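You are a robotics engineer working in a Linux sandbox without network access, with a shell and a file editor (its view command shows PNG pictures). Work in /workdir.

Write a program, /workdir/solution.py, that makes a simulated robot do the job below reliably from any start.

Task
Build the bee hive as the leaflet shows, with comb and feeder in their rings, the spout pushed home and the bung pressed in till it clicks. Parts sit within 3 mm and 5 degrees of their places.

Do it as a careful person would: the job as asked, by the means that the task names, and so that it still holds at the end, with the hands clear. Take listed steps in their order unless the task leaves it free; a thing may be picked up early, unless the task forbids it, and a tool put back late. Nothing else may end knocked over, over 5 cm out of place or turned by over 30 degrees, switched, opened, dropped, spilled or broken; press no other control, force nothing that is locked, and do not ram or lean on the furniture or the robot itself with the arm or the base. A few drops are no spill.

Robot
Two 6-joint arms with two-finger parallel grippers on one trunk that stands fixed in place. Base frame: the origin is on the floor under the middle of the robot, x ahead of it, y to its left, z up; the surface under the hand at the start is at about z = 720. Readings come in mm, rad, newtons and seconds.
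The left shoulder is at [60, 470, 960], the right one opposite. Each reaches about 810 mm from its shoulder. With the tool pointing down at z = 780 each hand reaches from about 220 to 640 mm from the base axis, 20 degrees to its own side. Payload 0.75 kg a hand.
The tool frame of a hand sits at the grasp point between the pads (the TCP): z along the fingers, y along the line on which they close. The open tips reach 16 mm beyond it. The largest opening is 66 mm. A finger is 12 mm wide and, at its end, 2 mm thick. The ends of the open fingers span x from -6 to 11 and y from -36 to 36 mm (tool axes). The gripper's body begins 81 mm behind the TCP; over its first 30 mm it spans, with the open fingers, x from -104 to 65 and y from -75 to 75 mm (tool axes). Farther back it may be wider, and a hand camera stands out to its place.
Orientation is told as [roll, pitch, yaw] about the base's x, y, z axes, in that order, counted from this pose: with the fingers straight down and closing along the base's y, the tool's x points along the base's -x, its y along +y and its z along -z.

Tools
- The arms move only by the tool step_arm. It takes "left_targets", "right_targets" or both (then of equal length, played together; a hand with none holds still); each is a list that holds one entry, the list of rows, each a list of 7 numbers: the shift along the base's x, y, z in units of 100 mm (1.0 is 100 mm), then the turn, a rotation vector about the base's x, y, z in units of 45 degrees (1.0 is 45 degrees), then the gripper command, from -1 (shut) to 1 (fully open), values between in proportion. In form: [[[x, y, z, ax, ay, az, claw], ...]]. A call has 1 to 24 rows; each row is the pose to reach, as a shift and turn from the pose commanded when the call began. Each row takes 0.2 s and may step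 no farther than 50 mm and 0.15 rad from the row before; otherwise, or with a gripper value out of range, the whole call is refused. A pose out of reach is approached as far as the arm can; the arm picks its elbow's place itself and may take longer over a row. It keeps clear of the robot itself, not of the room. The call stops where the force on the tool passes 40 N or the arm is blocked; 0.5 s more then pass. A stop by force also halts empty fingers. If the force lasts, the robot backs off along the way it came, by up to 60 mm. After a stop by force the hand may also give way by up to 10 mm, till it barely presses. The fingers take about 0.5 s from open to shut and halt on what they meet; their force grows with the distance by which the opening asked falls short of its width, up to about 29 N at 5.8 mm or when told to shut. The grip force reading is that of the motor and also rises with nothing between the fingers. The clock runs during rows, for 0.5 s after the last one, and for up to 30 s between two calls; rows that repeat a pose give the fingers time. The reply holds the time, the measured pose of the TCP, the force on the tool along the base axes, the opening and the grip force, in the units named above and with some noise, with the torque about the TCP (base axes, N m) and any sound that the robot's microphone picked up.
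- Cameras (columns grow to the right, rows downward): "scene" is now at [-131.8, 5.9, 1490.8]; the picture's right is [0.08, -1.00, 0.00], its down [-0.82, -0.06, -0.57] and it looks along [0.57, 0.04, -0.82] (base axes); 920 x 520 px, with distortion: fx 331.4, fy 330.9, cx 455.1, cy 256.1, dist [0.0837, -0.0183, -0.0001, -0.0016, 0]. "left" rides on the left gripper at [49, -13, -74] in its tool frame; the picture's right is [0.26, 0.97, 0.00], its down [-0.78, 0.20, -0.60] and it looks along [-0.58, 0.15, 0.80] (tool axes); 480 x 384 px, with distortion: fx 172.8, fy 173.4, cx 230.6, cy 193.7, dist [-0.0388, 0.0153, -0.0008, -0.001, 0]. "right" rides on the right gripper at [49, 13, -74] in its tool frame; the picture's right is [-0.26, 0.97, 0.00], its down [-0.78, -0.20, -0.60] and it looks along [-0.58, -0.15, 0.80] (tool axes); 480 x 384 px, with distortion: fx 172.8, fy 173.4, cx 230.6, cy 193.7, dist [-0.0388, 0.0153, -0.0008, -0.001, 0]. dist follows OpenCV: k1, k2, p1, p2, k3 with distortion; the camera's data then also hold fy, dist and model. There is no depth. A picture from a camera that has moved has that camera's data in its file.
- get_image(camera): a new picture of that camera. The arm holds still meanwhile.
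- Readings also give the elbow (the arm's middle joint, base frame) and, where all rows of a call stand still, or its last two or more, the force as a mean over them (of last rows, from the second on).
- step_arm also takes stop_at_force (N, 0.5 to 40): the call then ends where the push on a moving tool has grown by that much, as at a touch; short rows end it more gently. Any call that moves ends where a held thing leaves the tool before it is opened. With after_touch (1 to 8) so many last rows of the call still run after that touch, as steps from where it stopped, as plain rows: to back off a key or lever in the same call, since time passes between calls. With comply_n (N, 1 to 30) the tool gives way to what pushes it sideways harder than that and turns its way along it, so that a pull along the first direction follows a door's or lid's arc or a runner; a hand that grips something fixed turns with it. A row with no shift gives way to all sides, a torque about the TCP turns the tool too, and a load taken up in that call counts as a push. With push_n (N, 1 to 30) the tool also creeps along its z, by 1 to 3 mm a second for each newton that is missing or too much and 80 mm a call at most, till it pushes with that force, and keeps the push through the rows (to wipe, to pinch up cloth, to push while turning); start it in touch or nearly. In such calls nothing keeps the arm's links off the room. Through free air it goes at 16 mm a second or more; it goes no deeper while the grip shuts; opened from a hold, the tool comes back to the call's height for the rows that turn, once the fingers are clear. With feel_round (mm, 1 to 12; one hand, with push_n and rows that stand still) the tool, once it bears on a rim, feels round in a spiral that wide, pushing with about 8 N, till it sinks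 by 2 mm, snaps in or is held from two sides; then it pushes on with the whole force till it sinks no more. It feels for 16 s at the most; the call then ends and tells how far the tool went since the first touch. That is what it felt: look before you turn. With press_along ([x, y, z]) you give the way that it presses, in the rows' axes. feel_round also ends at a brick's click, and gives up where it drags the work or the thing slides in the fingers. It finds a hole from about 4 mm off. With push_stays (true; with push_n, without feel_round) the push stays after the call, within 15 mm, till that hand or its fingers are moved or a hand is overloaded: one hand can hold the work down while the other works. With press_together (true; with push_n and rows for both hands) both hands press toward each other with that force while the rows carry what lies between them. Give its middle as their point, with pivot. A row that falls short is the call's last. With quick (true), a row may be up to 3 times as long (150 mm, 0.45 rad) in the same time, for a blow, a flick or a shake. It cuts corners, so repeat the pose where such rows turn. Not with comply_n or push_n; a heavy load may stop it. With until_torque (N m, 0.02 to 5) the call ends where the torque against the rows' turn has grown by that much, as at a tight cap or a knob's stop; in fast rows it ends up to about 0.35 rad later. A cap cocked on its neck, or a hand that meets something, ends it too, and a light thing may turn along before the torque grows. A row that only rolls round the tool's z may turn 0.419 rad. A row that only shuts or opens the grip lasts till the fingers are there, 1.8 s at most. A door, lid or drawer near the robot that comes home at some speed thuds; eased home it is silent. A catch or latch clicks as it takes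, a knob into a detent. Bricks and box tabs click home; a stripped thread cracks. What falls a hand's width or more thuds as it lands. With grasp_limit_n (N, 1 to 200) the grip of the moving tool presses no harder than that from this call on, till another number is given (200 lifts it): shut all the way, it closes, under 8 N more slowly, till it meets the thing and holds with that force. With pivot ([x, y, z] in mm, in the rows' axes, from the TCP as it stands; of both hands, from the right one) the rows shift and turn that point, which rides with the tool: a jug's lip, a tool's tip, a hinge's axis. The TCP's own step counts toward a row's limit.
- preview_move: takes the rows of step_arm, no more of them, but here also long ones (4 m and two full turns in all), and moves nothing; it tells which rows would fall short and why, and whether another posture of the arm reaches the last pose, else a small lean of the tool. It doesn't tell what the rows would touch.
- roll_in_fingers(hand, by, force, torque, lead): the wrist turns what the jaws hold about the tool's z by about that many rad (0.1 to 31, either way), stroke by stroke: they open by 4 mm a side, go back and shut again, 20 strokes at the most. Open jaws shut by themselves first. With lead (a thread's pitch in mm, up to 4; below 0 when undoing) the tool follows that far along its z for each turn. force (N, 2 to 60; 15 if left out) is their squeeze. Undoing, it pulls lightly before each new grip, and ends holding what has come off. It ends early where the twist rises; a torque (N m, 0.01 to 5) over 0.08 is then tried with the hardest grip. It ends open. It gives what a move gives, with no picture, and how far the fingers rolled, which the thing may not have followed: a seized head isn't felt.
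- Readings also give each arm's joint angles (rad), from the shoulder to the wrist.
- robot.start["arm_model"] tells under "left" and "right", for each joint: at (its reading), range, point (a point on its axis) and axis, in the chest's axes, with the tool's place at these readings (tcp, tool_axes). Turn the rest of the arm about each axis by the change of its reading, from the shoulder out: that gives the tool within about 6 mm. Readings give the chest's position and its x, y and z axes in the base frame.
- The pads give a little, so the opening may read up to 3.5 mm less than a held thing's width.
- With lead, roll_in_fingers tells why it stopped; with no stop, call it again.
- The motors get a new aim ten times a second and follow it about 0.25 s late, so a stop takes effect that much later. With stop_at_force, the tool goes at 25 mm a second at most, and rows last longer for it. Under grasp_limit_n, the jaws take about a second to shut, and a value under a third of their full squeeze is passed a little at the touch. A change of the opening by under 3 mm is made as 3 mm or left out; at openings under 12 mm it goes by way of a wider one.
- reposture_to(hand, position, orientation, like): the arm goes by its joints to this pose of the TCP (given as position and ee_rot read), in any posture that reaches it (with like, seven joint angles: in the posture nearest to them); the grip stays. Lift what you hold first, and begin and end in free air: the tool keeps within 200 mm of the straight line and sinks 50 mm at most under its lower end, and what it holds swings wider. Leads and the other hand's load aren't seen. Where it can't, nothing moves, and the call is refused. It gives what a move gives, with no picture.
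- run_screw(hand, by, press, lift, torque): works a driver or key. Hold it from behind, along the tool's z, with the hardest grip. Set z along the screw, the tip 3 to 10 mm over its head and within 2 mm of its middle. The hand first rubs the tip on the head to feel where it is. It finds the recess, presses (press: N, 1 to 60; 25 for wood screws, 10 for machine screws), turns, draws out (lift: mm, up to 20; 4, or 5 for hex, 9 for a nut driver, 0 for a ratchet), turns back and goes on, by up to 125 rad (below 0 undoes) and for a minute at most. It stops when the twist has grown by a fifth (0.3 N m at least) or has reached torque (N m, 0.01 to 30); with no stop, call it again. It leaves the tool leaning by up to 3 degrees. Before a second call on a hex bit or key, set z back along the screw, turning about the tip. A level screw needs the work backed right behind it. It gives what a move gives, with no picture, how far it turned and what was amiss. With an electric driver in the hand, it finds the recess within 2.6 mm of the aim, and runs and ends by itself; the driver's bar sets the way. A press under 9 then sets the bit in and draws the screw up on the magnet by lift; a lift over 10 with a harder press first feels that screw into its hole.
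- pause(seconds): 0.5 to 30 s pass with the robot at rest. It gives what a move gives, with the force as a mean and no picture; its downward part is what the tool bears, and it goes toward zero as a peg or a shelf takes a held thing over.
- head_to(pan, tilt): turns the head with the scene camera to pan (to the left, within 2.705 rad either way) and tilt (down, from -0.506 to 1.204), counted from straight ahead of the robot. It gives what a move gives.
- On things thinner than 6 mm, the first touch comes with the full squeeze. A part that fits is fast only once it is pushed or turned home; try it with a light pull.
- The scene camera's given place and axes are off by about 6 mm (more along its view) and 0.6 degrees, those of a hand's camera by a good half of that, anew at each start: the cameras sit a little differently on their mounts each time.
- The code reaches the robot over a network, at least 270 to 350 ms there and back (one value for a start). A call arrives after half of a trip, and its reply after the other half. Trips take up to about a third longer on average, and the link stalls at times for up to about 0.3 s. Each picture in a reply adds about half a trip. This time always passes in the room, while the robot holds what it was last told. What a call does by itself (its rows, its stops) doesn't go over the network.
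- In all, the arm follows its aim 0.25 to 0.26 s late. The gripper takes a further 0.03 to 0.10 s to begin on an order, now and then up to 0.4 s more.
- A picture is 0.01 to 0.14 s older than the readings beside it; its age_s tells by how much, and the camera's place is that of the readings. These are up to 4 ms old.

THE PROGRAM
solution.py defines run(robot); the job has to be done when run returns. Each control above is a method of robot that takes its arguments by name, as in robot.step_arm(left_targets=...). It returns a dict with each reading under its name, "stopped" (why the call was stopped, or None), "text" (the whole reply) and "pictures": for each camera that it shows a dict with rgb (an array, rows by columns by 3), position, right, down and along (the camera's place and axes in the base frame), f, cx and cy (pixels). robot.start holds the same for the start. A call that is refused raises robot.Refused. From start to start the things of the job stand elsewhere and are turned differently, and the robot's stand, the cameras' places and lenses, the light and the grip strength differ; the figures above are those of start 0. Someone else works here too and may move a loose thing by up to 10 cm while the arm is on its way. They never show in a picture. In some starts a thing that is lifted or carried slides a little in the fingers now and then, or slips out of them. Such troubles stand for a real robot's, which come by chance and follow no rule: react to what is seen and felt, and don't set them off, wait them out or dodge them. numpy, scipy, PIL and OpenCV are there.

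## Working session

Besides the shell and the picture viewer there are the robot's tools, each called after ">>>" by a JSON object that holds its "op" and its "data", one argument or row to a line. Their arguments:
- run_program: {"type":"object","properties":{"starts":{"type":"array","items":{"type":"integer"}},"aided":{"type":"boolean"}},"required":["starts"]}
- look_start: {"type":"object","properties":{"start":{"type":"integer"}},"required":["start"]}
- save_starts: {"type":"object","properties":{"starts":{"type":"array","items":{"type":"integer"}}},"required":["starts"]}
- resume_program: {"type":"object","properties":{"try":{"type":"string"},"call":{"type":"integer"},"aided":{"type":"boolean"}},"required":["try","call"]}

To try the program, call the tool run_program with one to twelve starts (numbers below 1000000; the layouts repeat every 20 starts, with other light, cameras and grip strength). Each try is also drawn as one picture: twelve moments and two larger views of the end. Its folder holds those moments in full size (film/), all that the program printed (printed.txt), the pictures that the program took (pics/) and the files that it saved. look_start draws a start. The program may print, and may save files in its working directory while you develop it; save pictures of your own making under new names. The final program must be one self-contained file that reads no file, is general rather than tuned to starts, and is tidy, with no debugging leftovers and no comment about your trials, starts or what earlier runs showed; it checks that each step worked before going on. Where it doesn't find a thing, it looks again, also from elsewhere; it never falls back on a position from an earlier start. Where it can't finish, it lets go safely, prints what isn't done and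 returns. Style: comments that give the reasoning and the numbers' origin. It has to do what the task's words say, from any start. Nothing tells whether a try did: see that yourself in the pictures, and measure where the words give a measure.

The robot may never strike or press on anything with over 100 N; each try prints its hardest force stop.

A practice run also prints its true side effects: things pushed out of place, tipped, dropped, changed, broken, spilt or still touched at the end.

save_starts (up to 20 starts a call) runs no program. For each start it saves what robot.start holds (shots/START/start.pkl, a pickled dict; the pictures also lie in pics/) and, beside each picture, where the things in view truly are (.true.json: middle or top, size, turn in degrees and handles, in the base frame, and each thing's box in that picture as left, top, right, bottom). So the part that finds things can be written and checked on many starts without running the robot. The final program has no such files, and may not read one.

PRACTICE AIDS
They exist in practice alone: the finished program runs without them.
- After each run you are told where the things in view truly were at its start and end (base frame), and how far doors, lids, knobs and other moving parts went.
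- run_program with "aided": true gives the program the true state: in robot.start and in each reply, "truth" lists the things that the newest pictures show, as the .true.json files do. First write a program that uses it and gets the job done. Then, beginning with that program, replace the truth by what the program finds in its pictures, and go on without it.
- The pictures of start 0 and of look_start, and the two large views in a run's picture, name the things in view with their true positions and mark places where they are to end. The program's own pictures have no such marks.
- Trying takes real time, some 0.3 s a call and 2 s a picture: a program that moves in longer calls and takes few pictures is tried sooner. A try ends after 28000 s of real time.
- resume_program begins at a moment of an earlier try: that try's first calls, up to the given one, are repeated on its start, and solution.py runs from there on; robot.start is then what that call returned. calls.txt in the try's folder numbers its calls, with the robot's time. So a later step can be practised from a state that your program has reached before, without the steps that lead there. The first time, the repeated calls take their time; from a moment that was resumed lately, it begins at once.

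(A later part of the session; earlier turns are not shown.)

```bash
cd /workdir/dev; cat ../src/g_job.py | sed -n 1,560p
```

```text
# ---------------------------------------------------------------- the job

# On what and where each part belongs, in the leaflet's order. The frames are 60,
# 45, 40 and 40 high, and a honey frame's bottom is 5 thick. Every part goes in
# along its own -z.
SEATS = {
    'comb': ('floor', shift(0, 0, FLOOR_H)),
    'blue frame': ('floor', shift(0, 0, FLOOR_H)),
    'spout': ('blue frame', shift(0, SPOUT_SHANK - HALF, HOLE_Z) @ turn(X, 90) @ turn(Z, 90)),
    'green frame': ('blue frame', shift(0, 0, 60)),
    'first yellow frame': ('green frame', shift(0, 0, 45)),
    'second yellow frame': ('first yellow frame', shift(0, 0, 40)),
    'feeder': ('second yellow frame', shift(0, 0, 5)),
    'lid': ('second yellow frame', shift(0, 0, 40)),
    'bung': ('lid', shift(0, 0, LID_H - BUNG_SHANK)),
}
# How far before its seat a part first meets the ring, the pegs or the hole.
GUIDE = dict.fromkeys(SEATS, PEG_H) | {'comb': 5, 'feeder': 4, 'spout': SPOUT_SHANK, 'bung': BUNG_SHANK}
# From how far before its seat it is brought straight in, clear of the comb and the walls.
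BEFORE = {name: GUIDE[name] + 19 for name in SEATS} | {'blue frame': 45, 'feeder': 55}
LEANS = range(-50, 51, 10)
AROUND = range(0, 360, 20)
ATTEMPTS = 6
MOVED = 130     # mm round its last place within which a part is sought first: someone may move it by 100
Plan = collections.namedtuple('Plan', 'cost side grasp opening goal')


def grasp(point, azimuth, lean):
    """The tool's pose with its pads at this point.

    It leans about the line on which the fingers close, so the pads stay upright.
    """
    return shift(*point) @ turn(Z, azimuth) @ turn(Y, lean) @ DOWN @ inv(PAD)


def tiptoe(point, azimuth, lean):
    """Like grasp(), with the fingertips' lowest spot at the point."""
    corner = FINGER[-1, 1] * np.clip(lean / 20, -1, 1)
    return shift(0, 0, FINGER[-1, 1] * abs(np.sin(lean * DEG)) - corner * np.sin(lean * DEG)) @ \
        grasp(point, azimuth, lean) @ shift(corner, 0, -8)


def grasps(name):
    """The ways to hold a part, in its own frame."""
    if name == 'lid':       # by a batten, the tips 2.5 mm over the plate
        return [grasp((0, y, LID_H + 10.5), azimuth, lean)
                for y in (-49.3, 49.3) for azimuth in (0, 180) for lean in LEANS]
    if name == 'floor':     # across its ring, only to drag it
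        return [tiptoe((0, 0, FLOOR_H), azimuth, lean) for azimuth in AROUND for lean in LEANS[1:-1]]
    if not SHAPES[name].round:
        # By a wall; a peg fits between the pads. Leaning far, the hand moves off the next wall.
        z = SHAPES[name].edges[:, 2].max() - PEG_H - 17
        return [turn(Z, wall) @ shift(0, -PEG_X, z) @ turn(Z, azimuth)
                @ grasp((-0.5 * (lean - np.clip(lean, -30, 30)), 0, 0), 0, lean)
                for wall in (0, 90, 180, 270) for azimuth in (0, 180) for lean in LEANS]
    # The pads' heights keep the tips off the rings and the lid, and leave the spout's shank free.
    z, upturned = {'comb': (17.5, 12), 'feeder': (19, 12), 'bung': (21.5, 15), 'spout': (37, 27)}[name]
    ways = [grasp((0, 0, z), azimuth, lean) for azimuth in AROUND for lean in LEANS]
    ways += [grasp((0, 0, upturned), azimuth, lean) @ shift(0, 0, -2.5)
             for azimuth in AROUND for lean in (-135, 135, 180)]
    if name == 'comb':      # by its top disc, should it stand deep in a frame
        ways += [tiptoe((0, 0, 24.5), azimuth, lean) for azimuth in range(0, 360, 15) for lean in (-20, 0, 20)]
    # Lying, it has its x up. Then it can also be held end to end, where room is short.
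    ways += [shift(1, 0, z) @ turn(Y, 90) @ grasp(0 * Z, azimuth, lean)
             for azimuth in (0, 180) for lean in range(-50, 51, 5)]
    height, slant, offset = (10, 18, 11) if name == 'comb' else (1, 0, 7)
    return ways + [shift(*SHAPES[name].centre) @ turn(Y, 90 + slant) @ grasp((0, aside, height), azimuth, lean)
                   for aside in (0, -offset, offset) for azimuth in (90, 270) for lean in LEANS]


def width_of(name, G):
    """What the pads span in a grasp."""
    if abs(G[2, 1]) > 0.7:
        return 2 * SHAPES[name].centre[2]
    if name == 'comb':
        return 36 if (G @ PAD)[2, 3] > 28 else 48
    return {'lid': 18, 'floor': 62, 'feeder': 33, 'bung': 27.6, 'spout': 22}.get(name, HALF - INNER)


def makeshift(name, G):
    """A cost for grasps other than the best: deep, from behind the part and by its sides."""
    off_axis = abs(G[2, 1]) > 0.7 and abs((G @ PAD)[1, 3]) > 1
    return (G[2, 2] > -0.1) + abs(G[2, 1]) + off_axis + 2.5 * (name == 'comb' and width_of(name, G) == 36)


def from_above(T):
    """Whether the tool leans by 65 degrees at most, with its pads side by side."""
    return T[2, 2] < -0.42 and abs(T[2, 1]) < 0.5


def alike(name, T):
    """The poses in which a part is as well placed as in T."""
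    if name in ('blue frame', 'floor'):
        return [T]
    return [T @ turn(Z, angle) for angle in (AROUND if SHAPES[name].round else (0, 180))]


def nearest(name, T, goal):
    """The goal turned about its axis as near to the pose T as serves equally well."""
    if SHAPES[name].round:
        return goal @ turn(Z, heading((inv(goal) @ T)[:3, 0]))
    return max(alike(name, goal), key=lambda G: G[:3, 0] @ T[:3, 0])


def miss(name, T, goal):
    """The offset along the goal's axes and the degrees by which a part misses it."""
    D = inv(nearest(name, T, goal)) @ T
    return (inv(goal) @ T)[:3, 3], norm(rotvec(D[:3, :3])) / DEG


class Job(Rig):

    def __init__(self, robot):
        super().__init__(robot)
        self.built = []
        self.inspected = set()      # loose parts seen from near by since they last moved
        self.source = {}            # where each part was last picked up
        self.handled = set()        # parts that were grasped, and not duly set down since
        self.fallen = set()         # parts that may have toppled, and were not made sure of since
        self.chocks = None          # the spout's pose in its chocks
        self.views = 0

    # -- finding the parts

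    def loose(self):
        return [name for name in self.world.parts() if name not in BOARDS and not self.world.parent[name]]

    def lay_out(self, name, T, camera=None):
        """Starts a loose part anew at T. If a camera showed it there, it shares that camera's error."""
        world = self.world
        world.put(name, camera, inv(world.pose(camera)) @ T, spread(5, 4))
        ray = np.r_[unit(inv(world.local[name])[:3, 3]), 0 * Z]
        world.attach(name, None, np.outer(ray, ray) * 50 ** 2 * bool(camera and not world.aloft(name)))
        world.slip(name, 6)
        world.stand(name)
        self.inspected.discard(name)

    def mistrust(self, name):
        """Allows that a part has been knocked about. If it is round, it may have toppled."""
        self.world.loosen(name, spread(5, 3))
        if SHAPES[name].round:
            self.fallen.add(name)

    def expect_spout(self):
        """Half hidden by its chocks, the spout hardly shows from afar. So a closer look starts at them."""
        world = self.world
        if 'spout' not in world.local and all(board in world.local for board in BOARDS):
            board = max(BOARDS, key=lambda board: world.pose(board)[1, 3])
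            world.put('spout', board, CHOCKS @ IN_CHOCKS, spread(3, 3))
            world.attach('spout', None, spread(0, 0))

    def hive(self):
        """The floor and the flat parts built on it, from the top down."""
        return [name for name in ['floor'] + self.built if not SHAPES[name].round][::-1]

    def trace_hive(self, picture):
        """Searches for the hive's top if none of its frames shows any more: a blow may have shoved it."""
        world, hive = self.world, self.hive()
        if max(world.score(picture, name, 2) for name in hive[:-1] or hive) > FOUND:
            return
        for name in filter(world.aloft, self.loose()):
            world.forget(name)
        T = world.pose(hive[0])
        found = world.scan(picture, hive[0], np.eye(4), T[2, 3], [(T[:3, 3], 130)], world.parts())
        if found and found[0][0] > 1.5 * FOUND:
            U = found[0][1]
            U = U @ turn(Z, 90 * round(heading((inv(U) @ T)[:3, 0]) / 90))      # from above it is square
            world.local['floor'] = U @ inv(T) @ world.local['floor']
            world.slip('floor', 6)

    def head_view(self):
        for side in SIDES:
            self.park(side)
        return self.picture('scene')

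    def overview(self):
        """Parks the arms and brings the layout up to date from the scene camera."""
        world, picture = self.world, self.head_view()
        if 'scene camera' not in world.local:
            world.put('scene camera', None, picture.told, spread(6, 0.6))
        if self.built:
            self.trace_hive(picture)
        new = []
        for name in SHAPES:
            if world.parent.get(name) or (name == 'floor' and self.built) or name in self.fallen:
                continue
            if name == 'spout' and name not in self.source:
                self.expect_spout()
                continue
            score = 0
            if name in world.local:
                sight, T = world.sight(picture, name), world.relative('scene camera', name)[0]
                score = sight.match(T, 2)[0]
                if score > 2 * FOUND or sight.edges(T)[1] < 0.6 or name in BOARDS or world.aloft(name):
                    continue
            found = world.search(picture, name)
            if found and found[0][0] > max(FOUND, 1.5 * score):
                self.lay_out(name, found[0][1], 'scene camera')
                new.append(name)
        for name in sorted(new, key=lambda name: name not in BOARDS):
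            world.stand(name)       # only now is it known on what
            world.track(picture, name)

    def look_for(self, picture, name, circles=()):
        """Searches a picture for a loose part and keeps the find that fits best; tells whether one did.

        Even untouched, a round part may have toppled and a flat one may lean over a
        board's edge. Such a pose has to fit a little better than the usual one.
        """
        world, shape, before, handled = self.world, SHAPES[name], self.world.__dict__, name in self.handled
        finds = [(0.75 * FOUND, before, False)]

        def try_out(found, more=()):
            poses = [T for score, T in found[:4] if score > FOUND] + list(more)
            for T, lean in itertools.product(poses, [0, 10] if handled or not shape.round else [0]):
                world.__dict__ = copy.deepcopy(before)
                self.lay_out(name, T, f'{picture.camera} camera')
                world.loosen(name, spread((0, 0, lean), (lean, lean, 0)))
                if world.track(picture, name, True):
                    toppled = world.rest(name) is not shape.rests[0] or (not shape.round and T[2, 2] < 0.9)
                    unlikely = lean > 0 or (toppled and not handled)
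                    finds.append((world.score(picture, name) - 0.05 * unlikely, world.__dict__, toppled))
            world.__dict__ = before

        half_in = []
        if handled and name in ('spout', 'bung') and SEATS[name][0] in self.built:
            seat = world.pose(SEATS[name][0]) @ SEATS[name][1]
            half_in.append(seat @ shift(0, 0, GUIDE[name] / 2))
            if name == 'bung':      # it may also lean in its hole, with its head on the lid
                half_in += [seat @ shift(0, 0, 22) @ turn(Z, angle) @ turn(X, 30) @ shift(0, 0, -14)
                            for angle in AROUND[::2]]
        # From the head a small part spans a dozen pixels, and any strip of wood looks like a lying one.
        try_out(world.search(picture, name, circles, shape.round and picture.camera in SIDES, handled), half_in)
        if handled and name in SEATS and not shape.round and max(finds, key=first)[0] < 2 * FOUND:
            try_out(world.search_on_edge(picture, name, circles))
        _, world.__dict__, toppled = max(finds, key=first)
        if toppled:
            self.fallen.add(name)
        return world.__dict__ is not before

    def spot(self, picture, name, untwin=False):
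        """Finds a loose part in a hand's picture, also if it has been moved."""
        world = self.world
        if name != 'floor' and world.aloft(name):
            self.see_hive(picture, (1, 5))
        return ((name not in self.fallen and world.track(picture, name, untwin))
                or self.look_for(picture, name, [(world.pose(name)[:3, 3], MOVED)]))

    def inspect(self, name, side):
        """Looks at a part from near by; tells whether it is there.

        The blue frame is seen from its front or back. A fallen part may rest in any
        way, which a chance pattern can mimic, so two views have to agree on it. Wood
        grain scores up to twice FOUND; a part in poor light has to wait for two setbacks.
        """
        world, shape, best = self.world, SHAPES[name], 0
        needed = FOUND * (2 if len(self.shunned) < 2 else 1.25)
        for count in range(4):
            T = world.pose(name)
            centre, azimuths, elevations = apply(T, shape.centre), range(0, 360, 30), (60, 75, 45)
            if name == 'blue frame':
                azimuths = [heading(T[:3, 0]) + a + b for a in (-90, 90) for b in (-35, 0, 35)]
                elevations = (50, 40)
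            # Rolling the wrist from view to view sets its errors apart from the camera's.
            self.views += 1
            roll, twirl = (0, 1.3, -1.3)[self.views % 3], (0.5, -0.5)[self.views % 2]
            last = heading(world.pose(f'{side} camera')[:3, 3] - centre)

            def cost(q, azimuth):
                return (0.4 * abs(q[5] - roll) + 0.5 * abs(q[3] - twirl)
                        + 2 * (name in self.fallen and abs(wrap(azimuth - last)) < 50))

            q = self.viewpoint(side, centre, np.array([130, 165, 210]) + shape.radius, azimuths, elevations,
                               cost, room=25 + 3 * np.sqrt(world.doubt(None, side)[:3, :3].trace() / 3))
            if q is None:
                return False
            self.travel(side, q, FULL_OPENING)
            picture = self.picture(side)
            if not self.spot(picture, name, untwin=True):
                return False
            D = inv(T) @ world.pose(name)
            change = norm(apply(D, shape.centre) - shape.centre)
            agreed, best = change < 40, max(best * (change < 15), world.score(picture, name))
            if name in self.fallen:
                agreed = count and change < 8 and D[2, 2] > 0.94 and best > needed
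            if agreed and (name != 'blue frame' or abs(D[0, 0]) > 0.8):
                self.inspected.add(name)
                self.fallen.discard(name)
                return True
        return False

    def nearer_side(self, name):
        middle = np.mean(self.world.area(), 0)[1]
        return 'left' if self.world.pose(name)[1, 3] > middle else 'right'

    def inspect_anyhow(self, name):
        side = self.nearer_side(name)
        for side in (side, other_side(side)):
            self.park(other_side(side))
            if self.inspect(name, side):
                return True
        return False

    def wide_views(self):
        """Pictures of the whole table: from the head, then from each hand at two places."""
        yield self.head_view()
        low, high = self.world.area()
        for side, share in zip(np.repeat(SIDES, 2), (0.85, 0.6, 0.15, 0.4)):
            self.park(other_side(side))
            target = np.r_[low + (0.5, share) * (high - low), TABLE_Z]
            q = self.viewpoint(side, target, (330, 400), AROUND, (75, 60), lambda *_: 0)
            if q is not None:
                self.travel(side, q, FULL_OPENING)
                yield self.picture(side)

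    def make_sure_of(self, name):
        """Sees a part from near by. If it isn't where it seemed, searches round that place, then the table."""
        world = self.world
        near = [(world.pose(name)[:3, 3], MOVED)] if name in world.local else []
        if name in self.inspected or (near and self.inspect_anyhow(name)):
            return
        world.forget(name)
        self.mistrust(name)

        def found_in(picture, circles=()):
            if self.look_for(picture, name, circles) and self.inspect_anyhow(name):
                return True
            world.forget(name)
            return False

        if not (near and found_in(self.head_view(), near)) and not any(map(found_in, self.wide_views())):
            raise Setback(f'the {name} is nowhere to be seen')

    def survey(self):
        """Finds all parts. Seeing each from near by also calibrates the arms."""
        for name in BOARDS:
            if name not in self.world.local and not any(self.look_for(view, name) for view in self.wide_views()):
                raise Setback(f'the {name} is not to be seen')
        for side in SIDES:
            for name in self.loose():
                if name == 'floor' or (self.nearer_side(name) == side and name not in self.inspected):
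                    self.inspect(name, side)
            self.park(side)
        for name in ('floor', *SEATS):
            self.make_sure_of(name)
        self.chocks = self.world.pose('spout')
        self.inspected.discard('blue frame')    # its entrance is best told with calibrated arms

    def see_hive(self, picture, slides=(0,)):
        """Fits the hive's top parts that show well; tells whether any did."""
        world = self.world
        shown = [name for name in self.hive()[:3] if len(world.sight(picture, name).edges(
            world.relative(f'{picture.camera} camera', name)[0])[0]) > 20]
        return world.follow(picture, shown, 'floor', slides)

    def find_hive(self, side):
        """Measures the hive anew with a hand that has a clear view. A touch may have shoved it."""
        if not self.see_hive(self.picture(side), (1, 5, 15, 30)):
            raise Setback('the hive is not where it was')

    def see(self, side, name):
        """Fits the hive and a part on it or on its way there; tells whether the part showed."""
        picture = self.picture(side)
        self.see_hive(picture)
        return self.world.follow(picture, [name], name, (0, 4, 8))

    # -- taking hold

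    def plan(self, name, ways, goals=(), before=0 * Z, ignore=(), here=None, sides=SIDES, width=None):
        """The hand and grasp that serve best where the part is, at one of the goals and before it, or None.

        The fingers open 20 mm beyond the width, or 12 at the goal and in a tight
        spot. A width of 0 keeps them shut.
        """
        here, options = self.world.pose(name) if here is None else here, []
        for side, (index, G) in itertools.product(sides, enumerate(ways)):
            if not from_above(here @ G):
                continue
            take = [inverse(side, here @ G @ shift(0, 0, -back)) for back in (0, 25, 55)]
            cost = self.strain(side, take) + 1.5 * (1 + (here @ G)[2, 2]) + makeshift(name, G)
            for goal in goals or [here]:
                if cost < np.inf and from_above(goal @ G):
                    give = [inverse(side, T @ G) for T in (goal, shift(*before) @ goal)]
                    total = cost + self.strain(side, give) + self.distaste(side, [take[0], give[0]])
                    options += [(total + 2.5 * (slack < 20), side, index, slack, take, give, goal)
                                for slack in ((20, 12) if width is None else (20,))]
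        obstacles = {side: self.obstacles(side, [name, *ignore, *sides]) for side in sides}
        itself, good, room_here = Solids([(here, SHAPES[name].solids)]), [], {}
        least = 2.5 if len(self.shunned) < 2 else 0.5       # after two setbacks a graze is worth the risk
        for cost, side, index, slack, take, give, goal in sorted(options, key=first):
            if cost == np.inf or (good and cost > min(good, key=first).cost):
                break
            span = width_of(name, ways[index]) if width is None else width
            opening = min(span + slack, FULL_OPENING) if span else 0
            if (side, index, slack) not in room_here:
                room_here[side, index, slack] = min(self.clearance(side, take, obstacles[side], opening),
                                                    self.clearance(side, take[:1], itself, opening) + 4)
            room = room_here[side, index, slack]
            if room > least:
                room = min(room, self.clearance(side, give, obstacles[side], min(span + 12, opening)))
            if room > least:
                good.append(Plan(cost + 0.1 * max(0, 9 - room), side, ways[index], opening, goal))
        return min(good, key=first, default=None)

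    def access(self, name, ways, **options):
        """The hand and grasp for working on a part where it is."""
        plan = self.plan(name, ways, **options)
        if not plan:
            raise Setback(f'no way to get at the {name}')
        return plan.side, plan.grasp

    def reach(self, side, name, G, opening, near=24, tolerance=1.5):
        """Brings the hand to so near before the grasp G, looking at the part last thing."""
        world = self.world
        self.park(other_side(side))
        self.travel(side, inverse(side, world.pose(name) @ G @ shift(0, 0, -55)), opening)
        planned, seen = world.pose(name) @ G, True
        if world.parent[name]:
            self.find_hive(side)
        else:
            world.slip(name, 1)
            seen = self.spot(self.picture(side), name)
        T = world.pose(name) @ G
        if not seen or distance_apart(T, planned) > 25:
            raise Setback(f'the {name} is not where it was')
        self.slide(side, T @ shift(0, 0, -near))
        self.settle(side, T @ shift(0, 0, -near), world.pose(side)[:3, 3], (tolerance, tolerance, 2.5))
        return T

    def shut(self, side, name, width, force=200):
        self.source[name] = self.world.pose(name)
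        self.handled.add(name)
        self.grip(side, 0, force)
        # The pads give by up to 3.5 mm. The wider parts taper, and the comb may be held by any disc.
        least, most = width - (3.5 if width < 30 else 5), 51 if name == 'comb' else width + 3
        if not least < self.world.opening[side] < most:
            self.mistrust(name)
            raise Setback(f'the fingers missed the {name}')

    def pick(self, name, plan):
        world, side, G = self.world, plan.side, plan.grasp
        T = self.reach(side, name, G, plan.opening)
        self.slide(side, T, 8)
        self.settle(side, T, world.pose(side)[:3, 3], (1.2, 1.2, 1.5))
        self.shut(side, name, width_of(name, G))
        if abs(G[2, 1]) > 0.7:      # held end to end, a part that lay at a slant turns flat to the pads
            G = G @ PAD @ pose(aligning(Y, G[2, :3] * np.sign(G[2, 1]))) @ inv(PAD)
        world.pinch(name, side, G)
        self.lift(side, 25)
        self.check_hold(side, name)

    def check_hold(self, side, name):
        """Sees that a part has risen with the hand. Slid down the pads, it would hit what it is carried over."""
        world, picture = self.world, self.picture(side)
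        T, held = world.pose(name), world.local[name]
        for depth in range(0, 40, 10):
            world.local[name] = inv(world.pose(side)) @ shift(0, 0, -depth) @ T
            if world.follow(picture, [name], name, (1, 4)):
                break
        else:
            world.local[name] = held
        if (T - world.pose(name))[2, 3] > 0.6 * ROOM:
            self.sink(side)
            self.let_go(side, name, None)
            raise Setback(f'the {name} has slid in the fingers')

    def let_go(self, side, name, parent, rise=35):
        self.unclasp(side)
        self.world.attach(name, parent, spread(2, 2))
        self.lift(side, rise)

    def tool_for(self, name, goal):
        """The tool's pose that puts the held part at the goal."""
        T = self.world.pose(name)
        if T[:3, 0] @ goal[:3, 0] > 0.97:       # a round part needn't be turned the last bit
            goal = nearest(name, T, goal)
        return goal @ inv(self.world.local[name])

    def set_down(self, side, name, goal):
        world = self.world
        self.travel(side, inverse(side, shift(0, 0, 25) @ self.tool_for(name, goal)))
        world.follow(self.picture(side), [name], name, (2, 4, 8))
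        T = self.tool_for(name, goal)
        self.slide(side, shift(0, 0, 8) @ T)
        self.slide(side, shift(0, 0, -1.5) @ T, 4, free=False)
        self.let_go(side, name, None)
        world.loosen(name, spread(2, 2))
        world.stand(name)
        self.inspected.discard(name)

    def free_places(self, name, keep_off=(), rest=None):
        """Places on level ground away from the other parts and these points.

        First come those near the site, with room round them and not by the table's
        edge. Each is a list of the poses in which the part can rest there.
        """
        world, shape, site = self.world, SHAPES[name], self.site()[:3, 3]
        rest, groups = shape.rests[0] if rest is None else rest, world.groups((name, *BOARDS, *SIDES))
        keep_off = [*keep_off, *np.linspace(world.pose('floor')[:3, 3], site, 4)]
        groups += [(world.pose(board), SHAPES[board].solids[1:]) for board in BOARDS]
        groups += [(shift(*point), [post(0, 0, 115, 0, 40)]) for point in keep_off]
        groups.append((self.chocks, [post(0, 0, 35, 0, 110)]))      # room to grasp the spout from behind
        others, size = Solids(groups), norm(apply(rest, shape.skin)[:, :2]).max()
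        low, high = world.area()
        spots = []
        for point in grid(*map(np.arange, low + (45 + size, 130), high - (110, 130), (15, 15)), [0]):
            room = others.distance(point[None] + (TABLE_Z + 24) * Z, 200)[0] - size
            heights = {world.ground(name, shift(*point + 12 * np.array([x, y, 0])) @ rest)
                       for x in (-1, 1) for y in (-1, 1) if room > 8}
            if len(heights) == 1 and None not in heights and not world.framed(point):
                point[2] = heights.pop()
                spots.append((norm(point - site) - 4 * (min(room, 55) + min(point[0] - low[0], 130)), shift(*point)))
        chosen = []
        for _, F in sorted(spots, key=first):
            if len(chosen) < 14 and all(norm(F[:3, 3] - other[:3, 3]) > 60 for other in chosen):
                chosen.append(F)
                yield [F @ turn(Z, angle) @ rest for angle in (AROUND[::2] if lying(rest) or not shape.round else [0])]

    def relocate(self, name, places, suits=lambda T: True):
        """Moves a part to the handiest of the first few places in reach; tells whether there was one."""
        ways = grasps(name)
        places = ([goal for T in poses if suits(T) for goal in alike(name, T)] for poses in places)
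        plans = filter(None, (self.plan(name, ways, goals, 25 * Z) for goals in places if goals))
        plan = self.plan(name, ways) and min(itertools.islice(plans, 5), key=first, default=None)
        if plan:
            self.pick(name, plan)
            self.set_down(plan.side, name, plan.goal)
            self.handled.remove(name)
        return bool(plan)

    def set_aside(self, name, keep_off):
        """Moves a part away from these points, upright or else as it rests; tells whether it did."""
        self.make_sure_of(name)
        return any(self.relocate(name, self.free_places(name, keep_off, rest))
                   for rest in (SHAPES[name].rests[0], self.world.rest(name)))

    def make_room(self, name, ways, width=None):
        """Sets one or two neighbours of a part aside, if they leave no way to grasp it."""
        world, here = self.world, self.world.pose(name)[:3, 3]
        near = sorted(set(self.loose()) - {name, 'floor', 'spout'},
                      key=lambda other: norm(world.pose(other)[:3, 3] - here))
        for others in (near[:1], near[1:2], near[:2]):
            if self.plan(name, ways, width=width):
                return
            for other in others if self.plan(name, ways, ignore=others, width=width) else ():
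                if not self.set_aside(other, [here]):
                    break

    def make_handy(self, name, goals, before):
        """Plans a part's way to one of the goals.

        While no grasp serves both ends, the part is turned where it stands, or set
        down where one does. Failing that it is laid where it can be stood up, or
        anyhow if it is upturned, or first brought out into the open as it is.
        """
        world, shape, ways = self.world, SHAPES[name], grasps(name)

        def handy(T):
            return self.plan(name, ways, goals, before, here=T)
```

```bash
cd /workdir/dev; cat ../src/g_job.py | sed -n 560,1114p
```

```text
        def can_stand_up(T):
            return self.plan(name, ways, alike(name, T @ inv(shape.rests[1]) @ shape.rests[0]), 25 * Z, here=T)

        for _ in range(4):
            self.make_room(name, ways)
            plan = self.plan(name, ways, goals, before)
            if plan:
                return plan
            stopovers = [(self.free_places(name), handy)]
            if shape.round:
                stopovers.append((self.free_places(name, rest=shape.rests[1]), can_stand_up))
                rests = [shape.rests[1]] * bool(world.pose(name)[2, 2] < -0.7) + [world.rest(name)]
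                stopovers += [(self.free_places(name, rest=rest),) for rest in rests]
            elif not world.aloft(name):
                stopovers.insert(0, ([[world.pose(name) @ turn(Z, angle) for angle in (90, 180, 270)]], handy))
            if not any(self.relocate(name, *stopover) for stopover in stopovers):
                break
            self.make_sure_of(name)
        raise Setback(f'no way to bring the {name} to its place')

    # -- the floor

    def site(self):
        """Where the floor is to lie: between the boards, near the table's front edge.

        There both arms reach the top of the hive. The entrance faces the left
        shoulder, so that this arm pushes the spout straight away from itself.
        """
        centre = np.mean([self.world.pose(board)[:3, 3] for board in BOARDS], 0) - 80 * X
        return shift(*centre[:2], TABLE_Z) @ turn(Z, heading(SHOULDER['left'] - centre) + 90)

    def clear_site(self):
        """Sets the small parts aside that lie in the floor's way or next to the site."""
        site = self.site()
        way = np.linspace(apply(self.world.pose('floor'), SHAPES['floor'].centre), site[:3, 3], 8)
        keep_off = np.vstack([way, apply(site, -45 * Y)])
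        for name in ('feeder', 'bung', 'comb'):
            if name in self.fallen:
                self.make_sure_of(name)
            if norm(keep_off - self.world.pose(name)[:3, 3]).min() < 112 + SHAPES[name].radius:
                self.make_room(name, grasps(name))
                if not self.set_aside(name, keep_off):
                    raise Setback(f'no better place for the {name}')

    def plan_drag(self, goal):
        """The hand, grasp and course that bring the floor nearest to the goal."""
        world, shape = self.world, SHAPES['floor']
        here, middle = world.pose('floor'), shift(*shape.centre)
        A, B = here @ middle, goal @ middle
        way, angle = B[:3, 3] - A[:3, 3], wrap(heading(B[:3, 0]) - heading(A[:3, 0]))
        solids = Solids(world.groups(('floor', *SIDES)))
        skin = np.vstack([box_edges(solid, 12)[:, :3] for solid in shape.solids[-2:]])
        turns = [angle * share for share in (1, 0.75, 0.5, 0.3, 0.15, 0)]
        turns += [-np.sign(angle) * step for step in (90, 60, 30)] if abs(angle) > 120 else []
        courses = []
        for share, degrees in itertools.product((1, 0.5, 0), turns):
            left = (1 - share) * norm(way) + min(abs(wrap(angle - degrees)), 170) * 0.9
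            course = [shift(*share * way * min(1, 1.5 * s)) @ A @ turn(Z, degrees * s) @ inv(middle)
                      for s in np.linspace(0, 1, 13)]
            rooms = [solids.distance(apply(T, skin)).min() for T in course]
            if (share or degrees) and min(rooms) > min(5, rooms[0] - 0.5):
                courses.append((left, course))
        starts = [(side, G) for side, G in itertools.product(SIDES, grasps('floor'))
                  if self.strain(side, [inverse(side, here @ G @ shift(0, 0, -55))]) < np.inf]
        for _, course in sorted(courses, key=first):
            options = []
            for side, G in starts:
                path = [inverse(side, T @ G) for T in course[::2]]
                cost = self.strain(side, path)
                if cost < 2 and np.abs(np.diff(path, axis=0)).max() < 0.9:
                    options.append((cost + 4 * (1 + G[2, 2]), side, G, path))
            for _, side, G, path in sorted(options, key=first)[:40]:
                if self.clearance(side, path, self.obstacles(side, ['floor', *SIDES]), FULL_OPENING) > 10:
                    return side, G, course
        raise Setback('no way to move the floor')

    def lay_floor(self):
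        """Drags the floor to the site by its ring, in as many grasps as the turn takes."""
        world, goal = self.world, self.site()
        for _ in range(6):
            self.make_sure_of('floor')
            offset, degrees = miss('floor', world.pose('floor'), goal)
            if norm(offset) < 15 and degrees < 8:
                return
            side, G, course = self.plan_drag(goal)
            # The ring is only 4 mm narrower than the open fingers, and 5 mm high.
            T = self.reach(side, 'floor', G, FULL_OPENING, near=10, tolerance=0.8)
            self.slide(side, shift(0, 0, -1.5) @ T, 4, free=False)
            self.shut(side, 'floor', width_of('floor', G))
            world.attach('floor', side, spread(1, 1))
            poses = [T @ G for T in course]
            self.drive(side, [q for A, B in zip(poses, poses[1:]) for q in straight(side, A, B, 25)], False, 1)
            self.grip(side, FULL_OPENING)
            world.attach('floor', None, spread(3, (2, 2, 8)))
            world.stand('floor')
            self.inspected.discard('floor')
            self.lift(side, 40)
            self.inspect('floor', side)
        raise Setback('the floor does not get to its place')

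    # -- building

    def watch(self, side, name, goal, tools):
        """Puts this hand's camera where it sees the part go in, clear of the other's poses."""
        world, worker = self.world, other_side(side)
        more = [group for T in tools for group in arm_solids(worker, inverse(worker, T), world.opening[worker] + CLEAR)]
        more += [(goal @ shift(0, 0, z), SHAPES[name].solids) for z in (0, 45)]
        screen = Solids(more[:3] + world.groups((name, *SIDES)))
        skin, mount = apply(goal @ shift(0, 0, 5), SHAPES[name].skin[::3]), world.local[f'{side} camera']

        def cost(q, _):
            return 6 * screen.hide(skin, (forward(side, q) @ mount)[:3, 3]).mean() ** 2

        q = self.viewpoint(side, apply(goal, SHAPES[name].centre),
                           np.array([130, 160, 200, 240]) + SHAPES[name].radius, AROUND,
                           (50, 60, 40) if name == 'feeder' else (30, 40, 20), cost, more)
        if q is None:
            raise NoWay(f'no view of the place for the {name}')
        self.travel(side, q, FULL_OPENING)
        self.find_hive(side)

    def seat(self, name):
        """Where the part belongs, turned as near to how it is as serves equally well."""
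        base, T = SEATS[name]
        return nearest(name, self.world.pose(name), self.world.pose(base) @ T)

    def to_go(self, name):
        return (inv(self.seat(name)) @ self.world.pose(name))[:3, 3]

    def sticks(self, name):
        """Whether a push fit is in its hole, so that a pull would take the hive along."""
        if name not in ('spout', 'bung') or SEATS[name][0] not in self.built:
            return False
        offset, degrees = miss(name, self.world.pose(name), self.seat(name))
        return -4 < offset[2] < {'spout': SPOUT_SHANK + 0.5, 'bung': BUNG_SHANK - 3}[name] \
            and norm(offset[:2]) < 6 and degrees < 15

    def seated(self, name):
        """Whether the estimate has a part in its seat.

        Pegs and rings allow no in-between: a part that is down is in its place, and one
        that misses stands some 5 mm too high. So the limits across can be generous.
        """
        offset, degrees = miss(name, self.world.pose(name), self.seat(name))
        across, angle = (4.5, 7) if SHAPES[name].round else (7, 4.5)
        return abs(offset[2]) < 2.7 and norm(offset[:2]) < across and degrees < angle

    def tool_at(self, name, depth, rise=0):
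        """The tool's pose that holds the part so far before its seat."""
        return shift(0, 0, rise) @ self.seat(name) @ shift(0, 0, depth) @ inv(self.world.local[name])

    def fetch(self, name):
        """Brings a part before its seat, with the other hand watching. Gives the carrying hand."""
        world, base, before = self.world, SEATS[name][0], BEFORE[name]
        goal = self.seat(name) @ shift(0, 0, 4 * (name == 'bung'))      # the fingers don't follow it home
        plan = self.make_handy(name, alike(name, goal), before * goal[:3, 2])
        side, G, goal = plan.side, plan.grasp, plan.goal
        seat, watcher = inv(world.pose(base)) @ goal, other_side(side)
        self.pick(name, plan)
        tools = [goal @ shift(0, 0, z) @ G for z in (0, GUIDE[name], before)]

        def way(*ignore):
            return self.route(side, inverse(side, world.pose(base) @ seat @ shift(0, 0, before) @ G), ignore)

        try:    # the hive is best seen before the part hides it
            self.watch(watcher, name, goal, tools)
            if len(way()) > len(way(watcher)) + 2:
                raise NoWay(f'the {name} would have to go high over the other hand')
            self.drive(side, way(), hold=1)
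        except NoWay:
            self.park(watcher)
            self.drive(side, way(), hold=1)
            self.watch(watcher, name, goal, tools)
        world.slip(name, 1.5)
        if not self.see(side, name) | self.see(watcher, name):
            raise Setback(f'the {name} is not to be seen in the hand')
        return side

    def touch(self, side, name, lead):
        """Lowers a part 4 mm into its guide. If it stands on top, that presses but lightly.

        Gives by how much it has landed aside. The arm errs alike each time, so
        the next try aims off by the lead.
        """
        self.slide(side, shift(*lead) @ self.tool_at(name, GUIDE[name] + 5), 4)
        self.see(other_side(side), name)
        self.slide(side, shift(*lead) @ self.tool_at(name, GUIDE[name] - 4), 2, free=False)
        return (self.world.pose(name) - self.seat(name))[:3, 3] * (1, 1, 0)

    def rub(self, side, name, reach):
        """Strokes a part round its seat while the arm's spring bears on it, so that it drops in."""
        T, seat = self.world.pose(name), self.seat(name)
        middle = np.r_[(seat - T)[:2, 3], 50 * rotvec(seat[:3, :3] @ T[:3, :3].T)[2]]
        point = self.world.local[name][:3, 3]
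        self.command(side, [stroked(side, self.aim[side], point, middle + stroke) for stroke in spiral(reach)])
        self.world.slip('floor', reach / 2)

    def look_again(self, side, name):
        """Measures a held part anew, as it may have slid; tells whether the watching hand saw it."""
        self.world.slip(name, 1.5)
        self.world.slip('floor', 1.5)
        return self.see(other_side(side), name)

    def draw_back(self, side, name):
        self.lift(side, GUIDE[name] + 15 - self.to_go(name)[2])
        self.see(side, name)
        self.see(other_side(side), name)

    def lower(self, side, name):
        """Puts a part that fits loosely into its ring or onto its pegs."""
        on_top, lead = GUIDE[name] - 2.3, 0 * Z
        for _ in range(5):
            lead = lead - 0.7 * self.touch(side, name, lead)
            for reach in (3.5, 6):
                if self.to_go(name)[2] > on_top:
                    self.rub(side, name, reach)
            if self.to_go(name)[2] < on_top:
                self.slide(side, self.tool_at(name, -1.5), 3, free=False)
                if self.to_go(name)[2] > 1.5:
                    self.slide(side, self.tool_at(name, -3), free=False)
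                    self.rub(side, name, 2.5)
            self.look_again(side, name)
            if self.seated(name):
                return
            self.draw_back(side, name)
        raise Setback(f'the {name} does not go into its place')

    def centre(self, side, name):
        """Holds a part just clear of the bottom, and shifts it in its ring to make up for the hive's lean.

        The pegs' play adds up to 2 mm at the top, half of which shows in the estimate.
        Each camera measures best across its view, so both look. Together they err by some 0.5 mm.
        """
        world = self.world
        self.see(side, name)
        aside = np.clip(0.5 * (world.pose('blue frame') - self.seat(name))[:3, 3], -0.7, 0.7) * (1, 1, 0)
        for _ in range(3):
            self.settle(side, shift(*aside) @ self.tool_at(name, 1.5), world.pose(name)[:3, 3], (0.35, 0.35, 1.2))
            world.slip(name, 0.5)
            world.slip('floor', 0.5)
            for hand in SIDES:
                self.see(hand, name)
            if norm(((world.pose(name) - self.seat(name))[:3, 3] - aside)[:2]) < 0.6:
                return

    def push_backed(self, side):
        """Pushes the held spout on while the other hand's shut fingertips back the hive from behind."""
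        world, helper = self.world, other_side(side)
        view, inward = world.joints(helper), -self.seat('spout')[:3, 2]
        # At the spout's height, or the frame would tip. The fingers taper, so they have to lean well back.
        choices = [grasp((0, HALF + 4, HOLE_Z), azimuth, lean) @ shift(0, 0, -8)
                   for azimuth in range(0, 360, 15) for lean in LEANS if abs(lean) > 25]
        plan = self.plan('blue frame', choices, sides=[helper], width=0)
        if not plan:
            raise NoWay('no hand to back the hive with')
        T = world.pose('blue frame') @ plan.grasp
        self.travel(helper, inverse(helper, shift(*15 * inward) @ T @ shift(0, 0, -15)), 0)
        self.slide(helper, shift(*6 * inward) @ T, 8)
        self.slide(helper, T, 3, free=False)
        poses = {hand: world.pose(hand) for hand in SIDES}
        # By turns, so that the two pushes never differ by more than friction takes up.
        for hand, force in ((side, 5), (helper, 8), (side, 13), (side, 5), (helper, 0), (side, 0)):
            self.press(hand, poses[hand], force, inward if hand == side else -inward)
        self.slide(helper, shift(*20 * inward) @ world.pose(helper) @ shift(0, 0, -40))
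        self.travel(helper, view, FULL_OPENING)

    def start_spout(self, side):
        """Sets the spout's nose into the entrance, where it sticks.

        It has to come within 0.7 mm, finer than the arm can aim. So it is drawn
        down the wall in a zigzag of 0.6 mm pitch, while the arm's spring bears on it.
        The light hive gives way to a push, so a miss feels like a hit. But if the
        nose is in, the hive follows when the hand draws back.
        """
        world, watcher, heights = self.world, other_side(side), np.linspace(3.6, -1.8, 10).repeat(2)

        def move(way):
            self.slide(side, shift(*way * self.seat('spout')[:3, 2]) @ world.pose(side), 2, free=False)

        def measure():
            world.loosen('floor', spread((2, 6, 0), (0, 0, 2)))
            self.find_hive(watcher)

        for _ in range(5):
            self.slide(side, self.tool_at('spout', SPOUT_SHANK + 4, heights[0]), 4)
            self.see(side, 'spout')
            self.slide(side, self.tool_at('spout', SPOUT_SHANK - 4, heights[0]), 2, free=False)
            across = 2.5 * self.seat('spout')[:3, 1] * (1, 1, 0)
            self.wiggle(side, [self.tool_at('spout', SPOUT_SHANK - 6.5 + 0.7 * height, height) for height in heights],
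                        world.pose('spout')[:3, 3], itertools.cycle([across, across, -across, -across]))
            measure()
            with contextlib.suppress(NoWay):
                self.push_backed(side)
            move(7)
            measure()
            if self.sticks('spout'):
                move(-3)
                return measure()
        raise Setback('the spout does not find the entrance')

    def start_bung(self, side):
        """Sets the bung into its hole, with no more force than the pads are sure to pass on.

        Pressed or rubbed on the rim it would tip in the fingers, so a miss is lifted and aimed anew.
        """
        self.clicked, lead = False, 0 * Z
        for _ in range(8):
            aside = self.touch(side, 'bung', lead)
            T, lead = self.world.pose(side), lead - 0.7 * aside
            for force in (5, 11, 0) if norm(aside) < 2.2 else ():
                if force < 10 or self.to_go('bung')[2] < BUNG_SHANK - 3:
                    self.press(side, T, force)
            self.look_again(side, 'bung')
            if self.clicked or self.sticks('bung'):
                return
            self.draw_back(side, 'bung')
            if miss('bung', self.world.pose('bung'), self.seat('bung'))[1] > 15:
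                break
        raise Setback('the bung does not find its hole')

    def push_bung(self):
        """Presses on the bung's head with the shut fingertips, ever harder till it clicks.

        A push fit takes up to 25 N, and the joints' friction some more.
        """
        world = self.world
        top = SEATS['bung'][1][2, 3] + BUNG_H + max(self.to_go('bung')[2], 0)
        choices = [tiptoe((0, 0, top), azimuth, lean) for azimuth in AROUND for lean in LEANS[1:-1]]
        side, G = self.access('lid', choices, ignore=['bung'], width=0)
        T = self.reach(side, 'lid', G, 0, near=8)
        self.slide(side, shift(0, 0, -2) @ T, 4, free=False)
        for force in range(12, 34, 3):
            # The click comes 2 mm before the end. At a reading of 40 N the robot would stop.
            clicked = self.clicked
            self.press(side, T, force, reach=2.5 * (force > 12))
            if clicked or self.reply[f'{side}_wrist_force'][2] > 34:
                break
        self.press(side, T, 0)
        self.lift(side, 45)
        self.grip(side, FULL_OPENING)
        if not self.clicked:
            raise Setback('the bung has not clicked')
        world.put('bung', 'lid', SEATS['bung'][1], spread((0.5, 0.5, 1.5), 1))
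        self.look_over('bung', [side])

    def look_over(self, name, sides):
        """Measures a part where it was let go. The first hand is right over it, and may shade it."""
        self.world.slip('floor', 1)
        if not any([self.see(side, name) for side in sides]):
            self.park(sides[0])
            self.watch(other_side(sides[0]), name, self.seat(name), [])
            if not self.see(other_side(sides[0]), name):
                raise Setback(f'the {name} is not to be seen in its place')

    def release(self, side, name):
        self.let_go(side, name, SEATS[name][0], BEFORE[name] + 5)
        self.look_over(name, (side, other_side(side)))

    def draw_spout(self):
        """Slides the spout back, since the chocks beside it leave no room for a deep grasp."""
        world = self.world
        if norm((world.pose('spout') - self.chocks)[:3, 3]) > 10:
            return
        # The chocks reach up to its axis. The tips rest on them, and pinch lightly.
        ways = [inv(IN_CHOCKS) @ tiptoe((-8, 0, 12), azimuth, lean) for azimuth in (0, 180) for lean in LEANS]
        self.make_room('spout', ways, 10)
        side, G = self.access('spout', ways, width=10)
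        T = self.reach(side, 'spout', G, 29, near=14, tolerance=0.9)
        self.slide(side, shift(0, 0, -2) @ T, 4, free=False)
        self.shut(side, 'spout', 22, force=10)
        world.attach('spout', side, spread(0.5, 1))
        axis = world.pose('spout')[:3, 2]
        aim = goal = shift(*17 * axis) @ T
        for _ in range(3):      # the tips' friction on the chocks holds the hand back
            self.slide(side, aim, 4, free=False)
            short = (goal - world.pose(side))[:3, 3] @ axis
            if short < 2.5:
                break
            aim = shift(*short * axis) @ aim
        self.let_go(side, 'spout', None)
        world.loosen('spout', spread(3, 2))
        world.stand('spout')

    def push_spout(self):
        """Pushes the spout home with one finger while the other backs the wall from inside.

        So the light hive bears no net force and stays where it is.
        """
        world = self.world
        home = HALF - INNER + SPOUT_LENGTH - SPOUT_SHANK
        width = home + max(self.to_go('spout')[2], 0)
        choices = [grasp((0, 6 - INNER - FULL_OPENING / 2, HOLE_Z), azimuth, lean)
                   for azimuth in (0, 180) for lean in LEANS]
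        side, G = self.access('blue frame', choices, ignore=['spout'], width=width)
        T = self.reach(side, 'blue frame', G, FULL_OPENING, near=28)
        # The inner finger goes down along the wall, for the outer one to clear the spout.
        inward = world.pose('floor')[:3, 1]
        self.slide(side, shift(*-7 * inward) @ T @ shift(0, 0, -28), 3, free=False)
        self.slide(side, shift(*-7 * inward) @ T, 6, free=False)
        for span in (width, home):      # the hand keeps midway between the wall and the spout's end
            self.slide(side, shift(*((FULL_OPENING - span) / 2 - 6) * inward) @ T, 2, free=False)
            self.grip(side, 0)
        left = world.opening[side] - home
        if left < -5:
            raise Setback('the spout is not in the entrance')
        world.put('spout', 'blue frame', SEATS['spout'][1] @ shift(0, 0, max(left, 0)), spread((0.5, 0.5, 1.5), 1))
        self.grip(side, min(home + left + 12, FULL_OPENING))
        self.lift(side, 70)
        world.loosen('floor', spread((3, 3, 0), (0, 0, 2)))
        self.look_over('spout', [side])

    def confirm(self, name):
        """Takes in that a part sits in its seat, if what was seen allows it."""
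        world, (base, seat) = self.world, SEATS[name]
        if not self.seated(name):
            raise Setback(f'the {name} is not seated')
        world.attach(name, base, spread(0, 0))
        seat = nearest(name, world.local[name], seat)

        def measure():
            T, J = world.relative(base, name)
            return twist(inv(T) @ seat), J

        play = 1.2 if name in ('comb', 'feeder') else 0.5
        world.update(measure, spread((play, play, 0.2), (0.2, 0.2, 90 if SHAPES[name].round else 0.5)))
        self.built.append(name)

    def place(self, name):
        self.make_sure_of(name)
        if name == 'spout':
            if not self.sticks(name):
                self.draw_spout()
                side = self.fetch(name)
                self.start_spout(side)
                self.release(side, name)
            self.push_spout()
        elif name == 'bung':
            if not self.sticks(name):
                side = self.fetch(name)
                self.start_bung(side)
                self.release(side, name)
            self.push_bung()
        elif not self.seated(name):
            side = self.fetch(name)
            self.lower(side, name)
            if name == 'feeder':        # its ring's 1.5 mm of play would add to that of the pegs below
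                self.centre(side, name)
            self.release(side, name)
            if name == 'blue frame':    # only its entrance tells whether it faces the right way
                self.park(other_side(side))
                self.inspect(name, side)
        self.confirm(name)

    # -- the whole

    def drop(self, name):
        """Takes in that a part has left the fingers: it lies on the hive or on the table below."""
        world = self.world
        world.attach(name, None, spread(3, 3))
        self.mistrust(name)
        if SEATS[name][0] in ('floor', *self.built) and norm(self.to_go(name)[:2]) < 15:
            world.local[name] = self.seat(name) @ shift(0, 0, GUIDE[name] / 2)
        else:
            F = world.footprint(name)
            self.lay_out(name, shift(*F[:2, 3], TABLE_Z + BOARD_H / 2) @ turn(Z, heading(F[:3, 0])) @ world.rest(name))

    def put_back(self, side, name):
        """Sets a held part down where it came from, but rather on the table than on the hive.

        If no place is in reach, it is set on whatever lies below.
        """
        world, source = self.world, self.source[name]
        if 'frame' in name and 4 < world.opening[side] < 12:       # it hangs by a peg
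            pad = apply(inv(world.local[name]), PAD[:3, 3])
            peg = np.sign(pad[0]) * PEG_X, 0, 2 * SHAPES[name].half[2] - PEG_H / 2
            world.put(name, side, world.local[name] @ shift(*pad - peg), spread(3, 8, shift(*peg)))
        with contextlib.suppress(NoWay):
            self.lift(side, 40)
            self.park(other_side(side))
        goals = [goal for poses in self.free_places(name) for T in poses for goal in alike(name, T)]
        for goal in [source] + goals if source[2, 3] < TABLE_Z + FLOOR_H else goals + [source]:
            with contextlib.suppress(NoWay):
                return self.set_down(side, name, goal)
        self.sink(side)
        self.drop(name)
        self.unclasp(side)
        self.lift(side, 40)

    def free_hands(self):
        """After a setback: puts back what is still held, opens the fingers and draws off."""
        world = self.world
        for side in SIDES:
            name = self.held(side)
            if self.asked[side] > 0:
                continue
            self.take(self.robot.pause(seconds=0.5))
            if name in SEATS and world.opening[side] < 4:
                self.drop(name)
            elif name in SEATS and not self.sticks(name):
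                self.put_back(side, name)
                continue
            elif name:
                world.attach(name, None, spread(4, 4))
            self.unclasp(side)
            self.lift(side, 40)
        for name in set(world.parts()) - {*self.built, *BOARDS}:
            if world.parent[name]:
                world.attach(name, None, spread(4, 4))

    def steps(self):
        """The steps in their order, each with what it is to bring about."""
        return [('finding the parts', self.survey), ('making room', self.clear_site),
                ('the floor', self.lay_floor)] + [
            (f'the {name}', functools.partial(self.place, name)) for name in SEATS]

    def begin(self):
        self.take(self.robot.head_to(pan=0.0, tilt=0.8))
        for side in SIDES:
            self.world.track(self.picture(side), side)

    def attempt(self, step):
        """Does a step, after a setback from a fresh look; tells whether it got done."""
        self.shunned, self.barred = [], []
        for _ in range(ATTEMPTS):
            try:
                self.free_hands()
                self.overview()
                step()
                return True
            except Exception as setback:    # whatever it was, the hands have to be freed
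                print(f'Setback: {setback}')
                self.inspected.clear()
                self.shunned.append({side: self.world.joints(side) for side in SIDES})
                for side in SIDES:      # a false fit may have misled the estimate
                    self.world.loosen(f'{side} offset', np.diag(0.1 * OFFSET) ** 2)
        return False

    def withdraw(self):
        """Leaves with empty hands, as far as the way is clear."""
        for action in [self.free_hands] * 2 + [functools.partial(self.park, side) for side in SIDES]:
            try:
                action()
            except Exception as setback:
                print(f'Setback: {setback}')


def run(robot):
    job = Job(robot)
    job.begin()
    steps = job.steps()
    while steps and job.attempt(steps[0][1]):
        steps.pop(0)
    job.withdraw()
    print('Not done: ' + ', '.join(map(first, steps)) if steps else 'The hive is built.')
```

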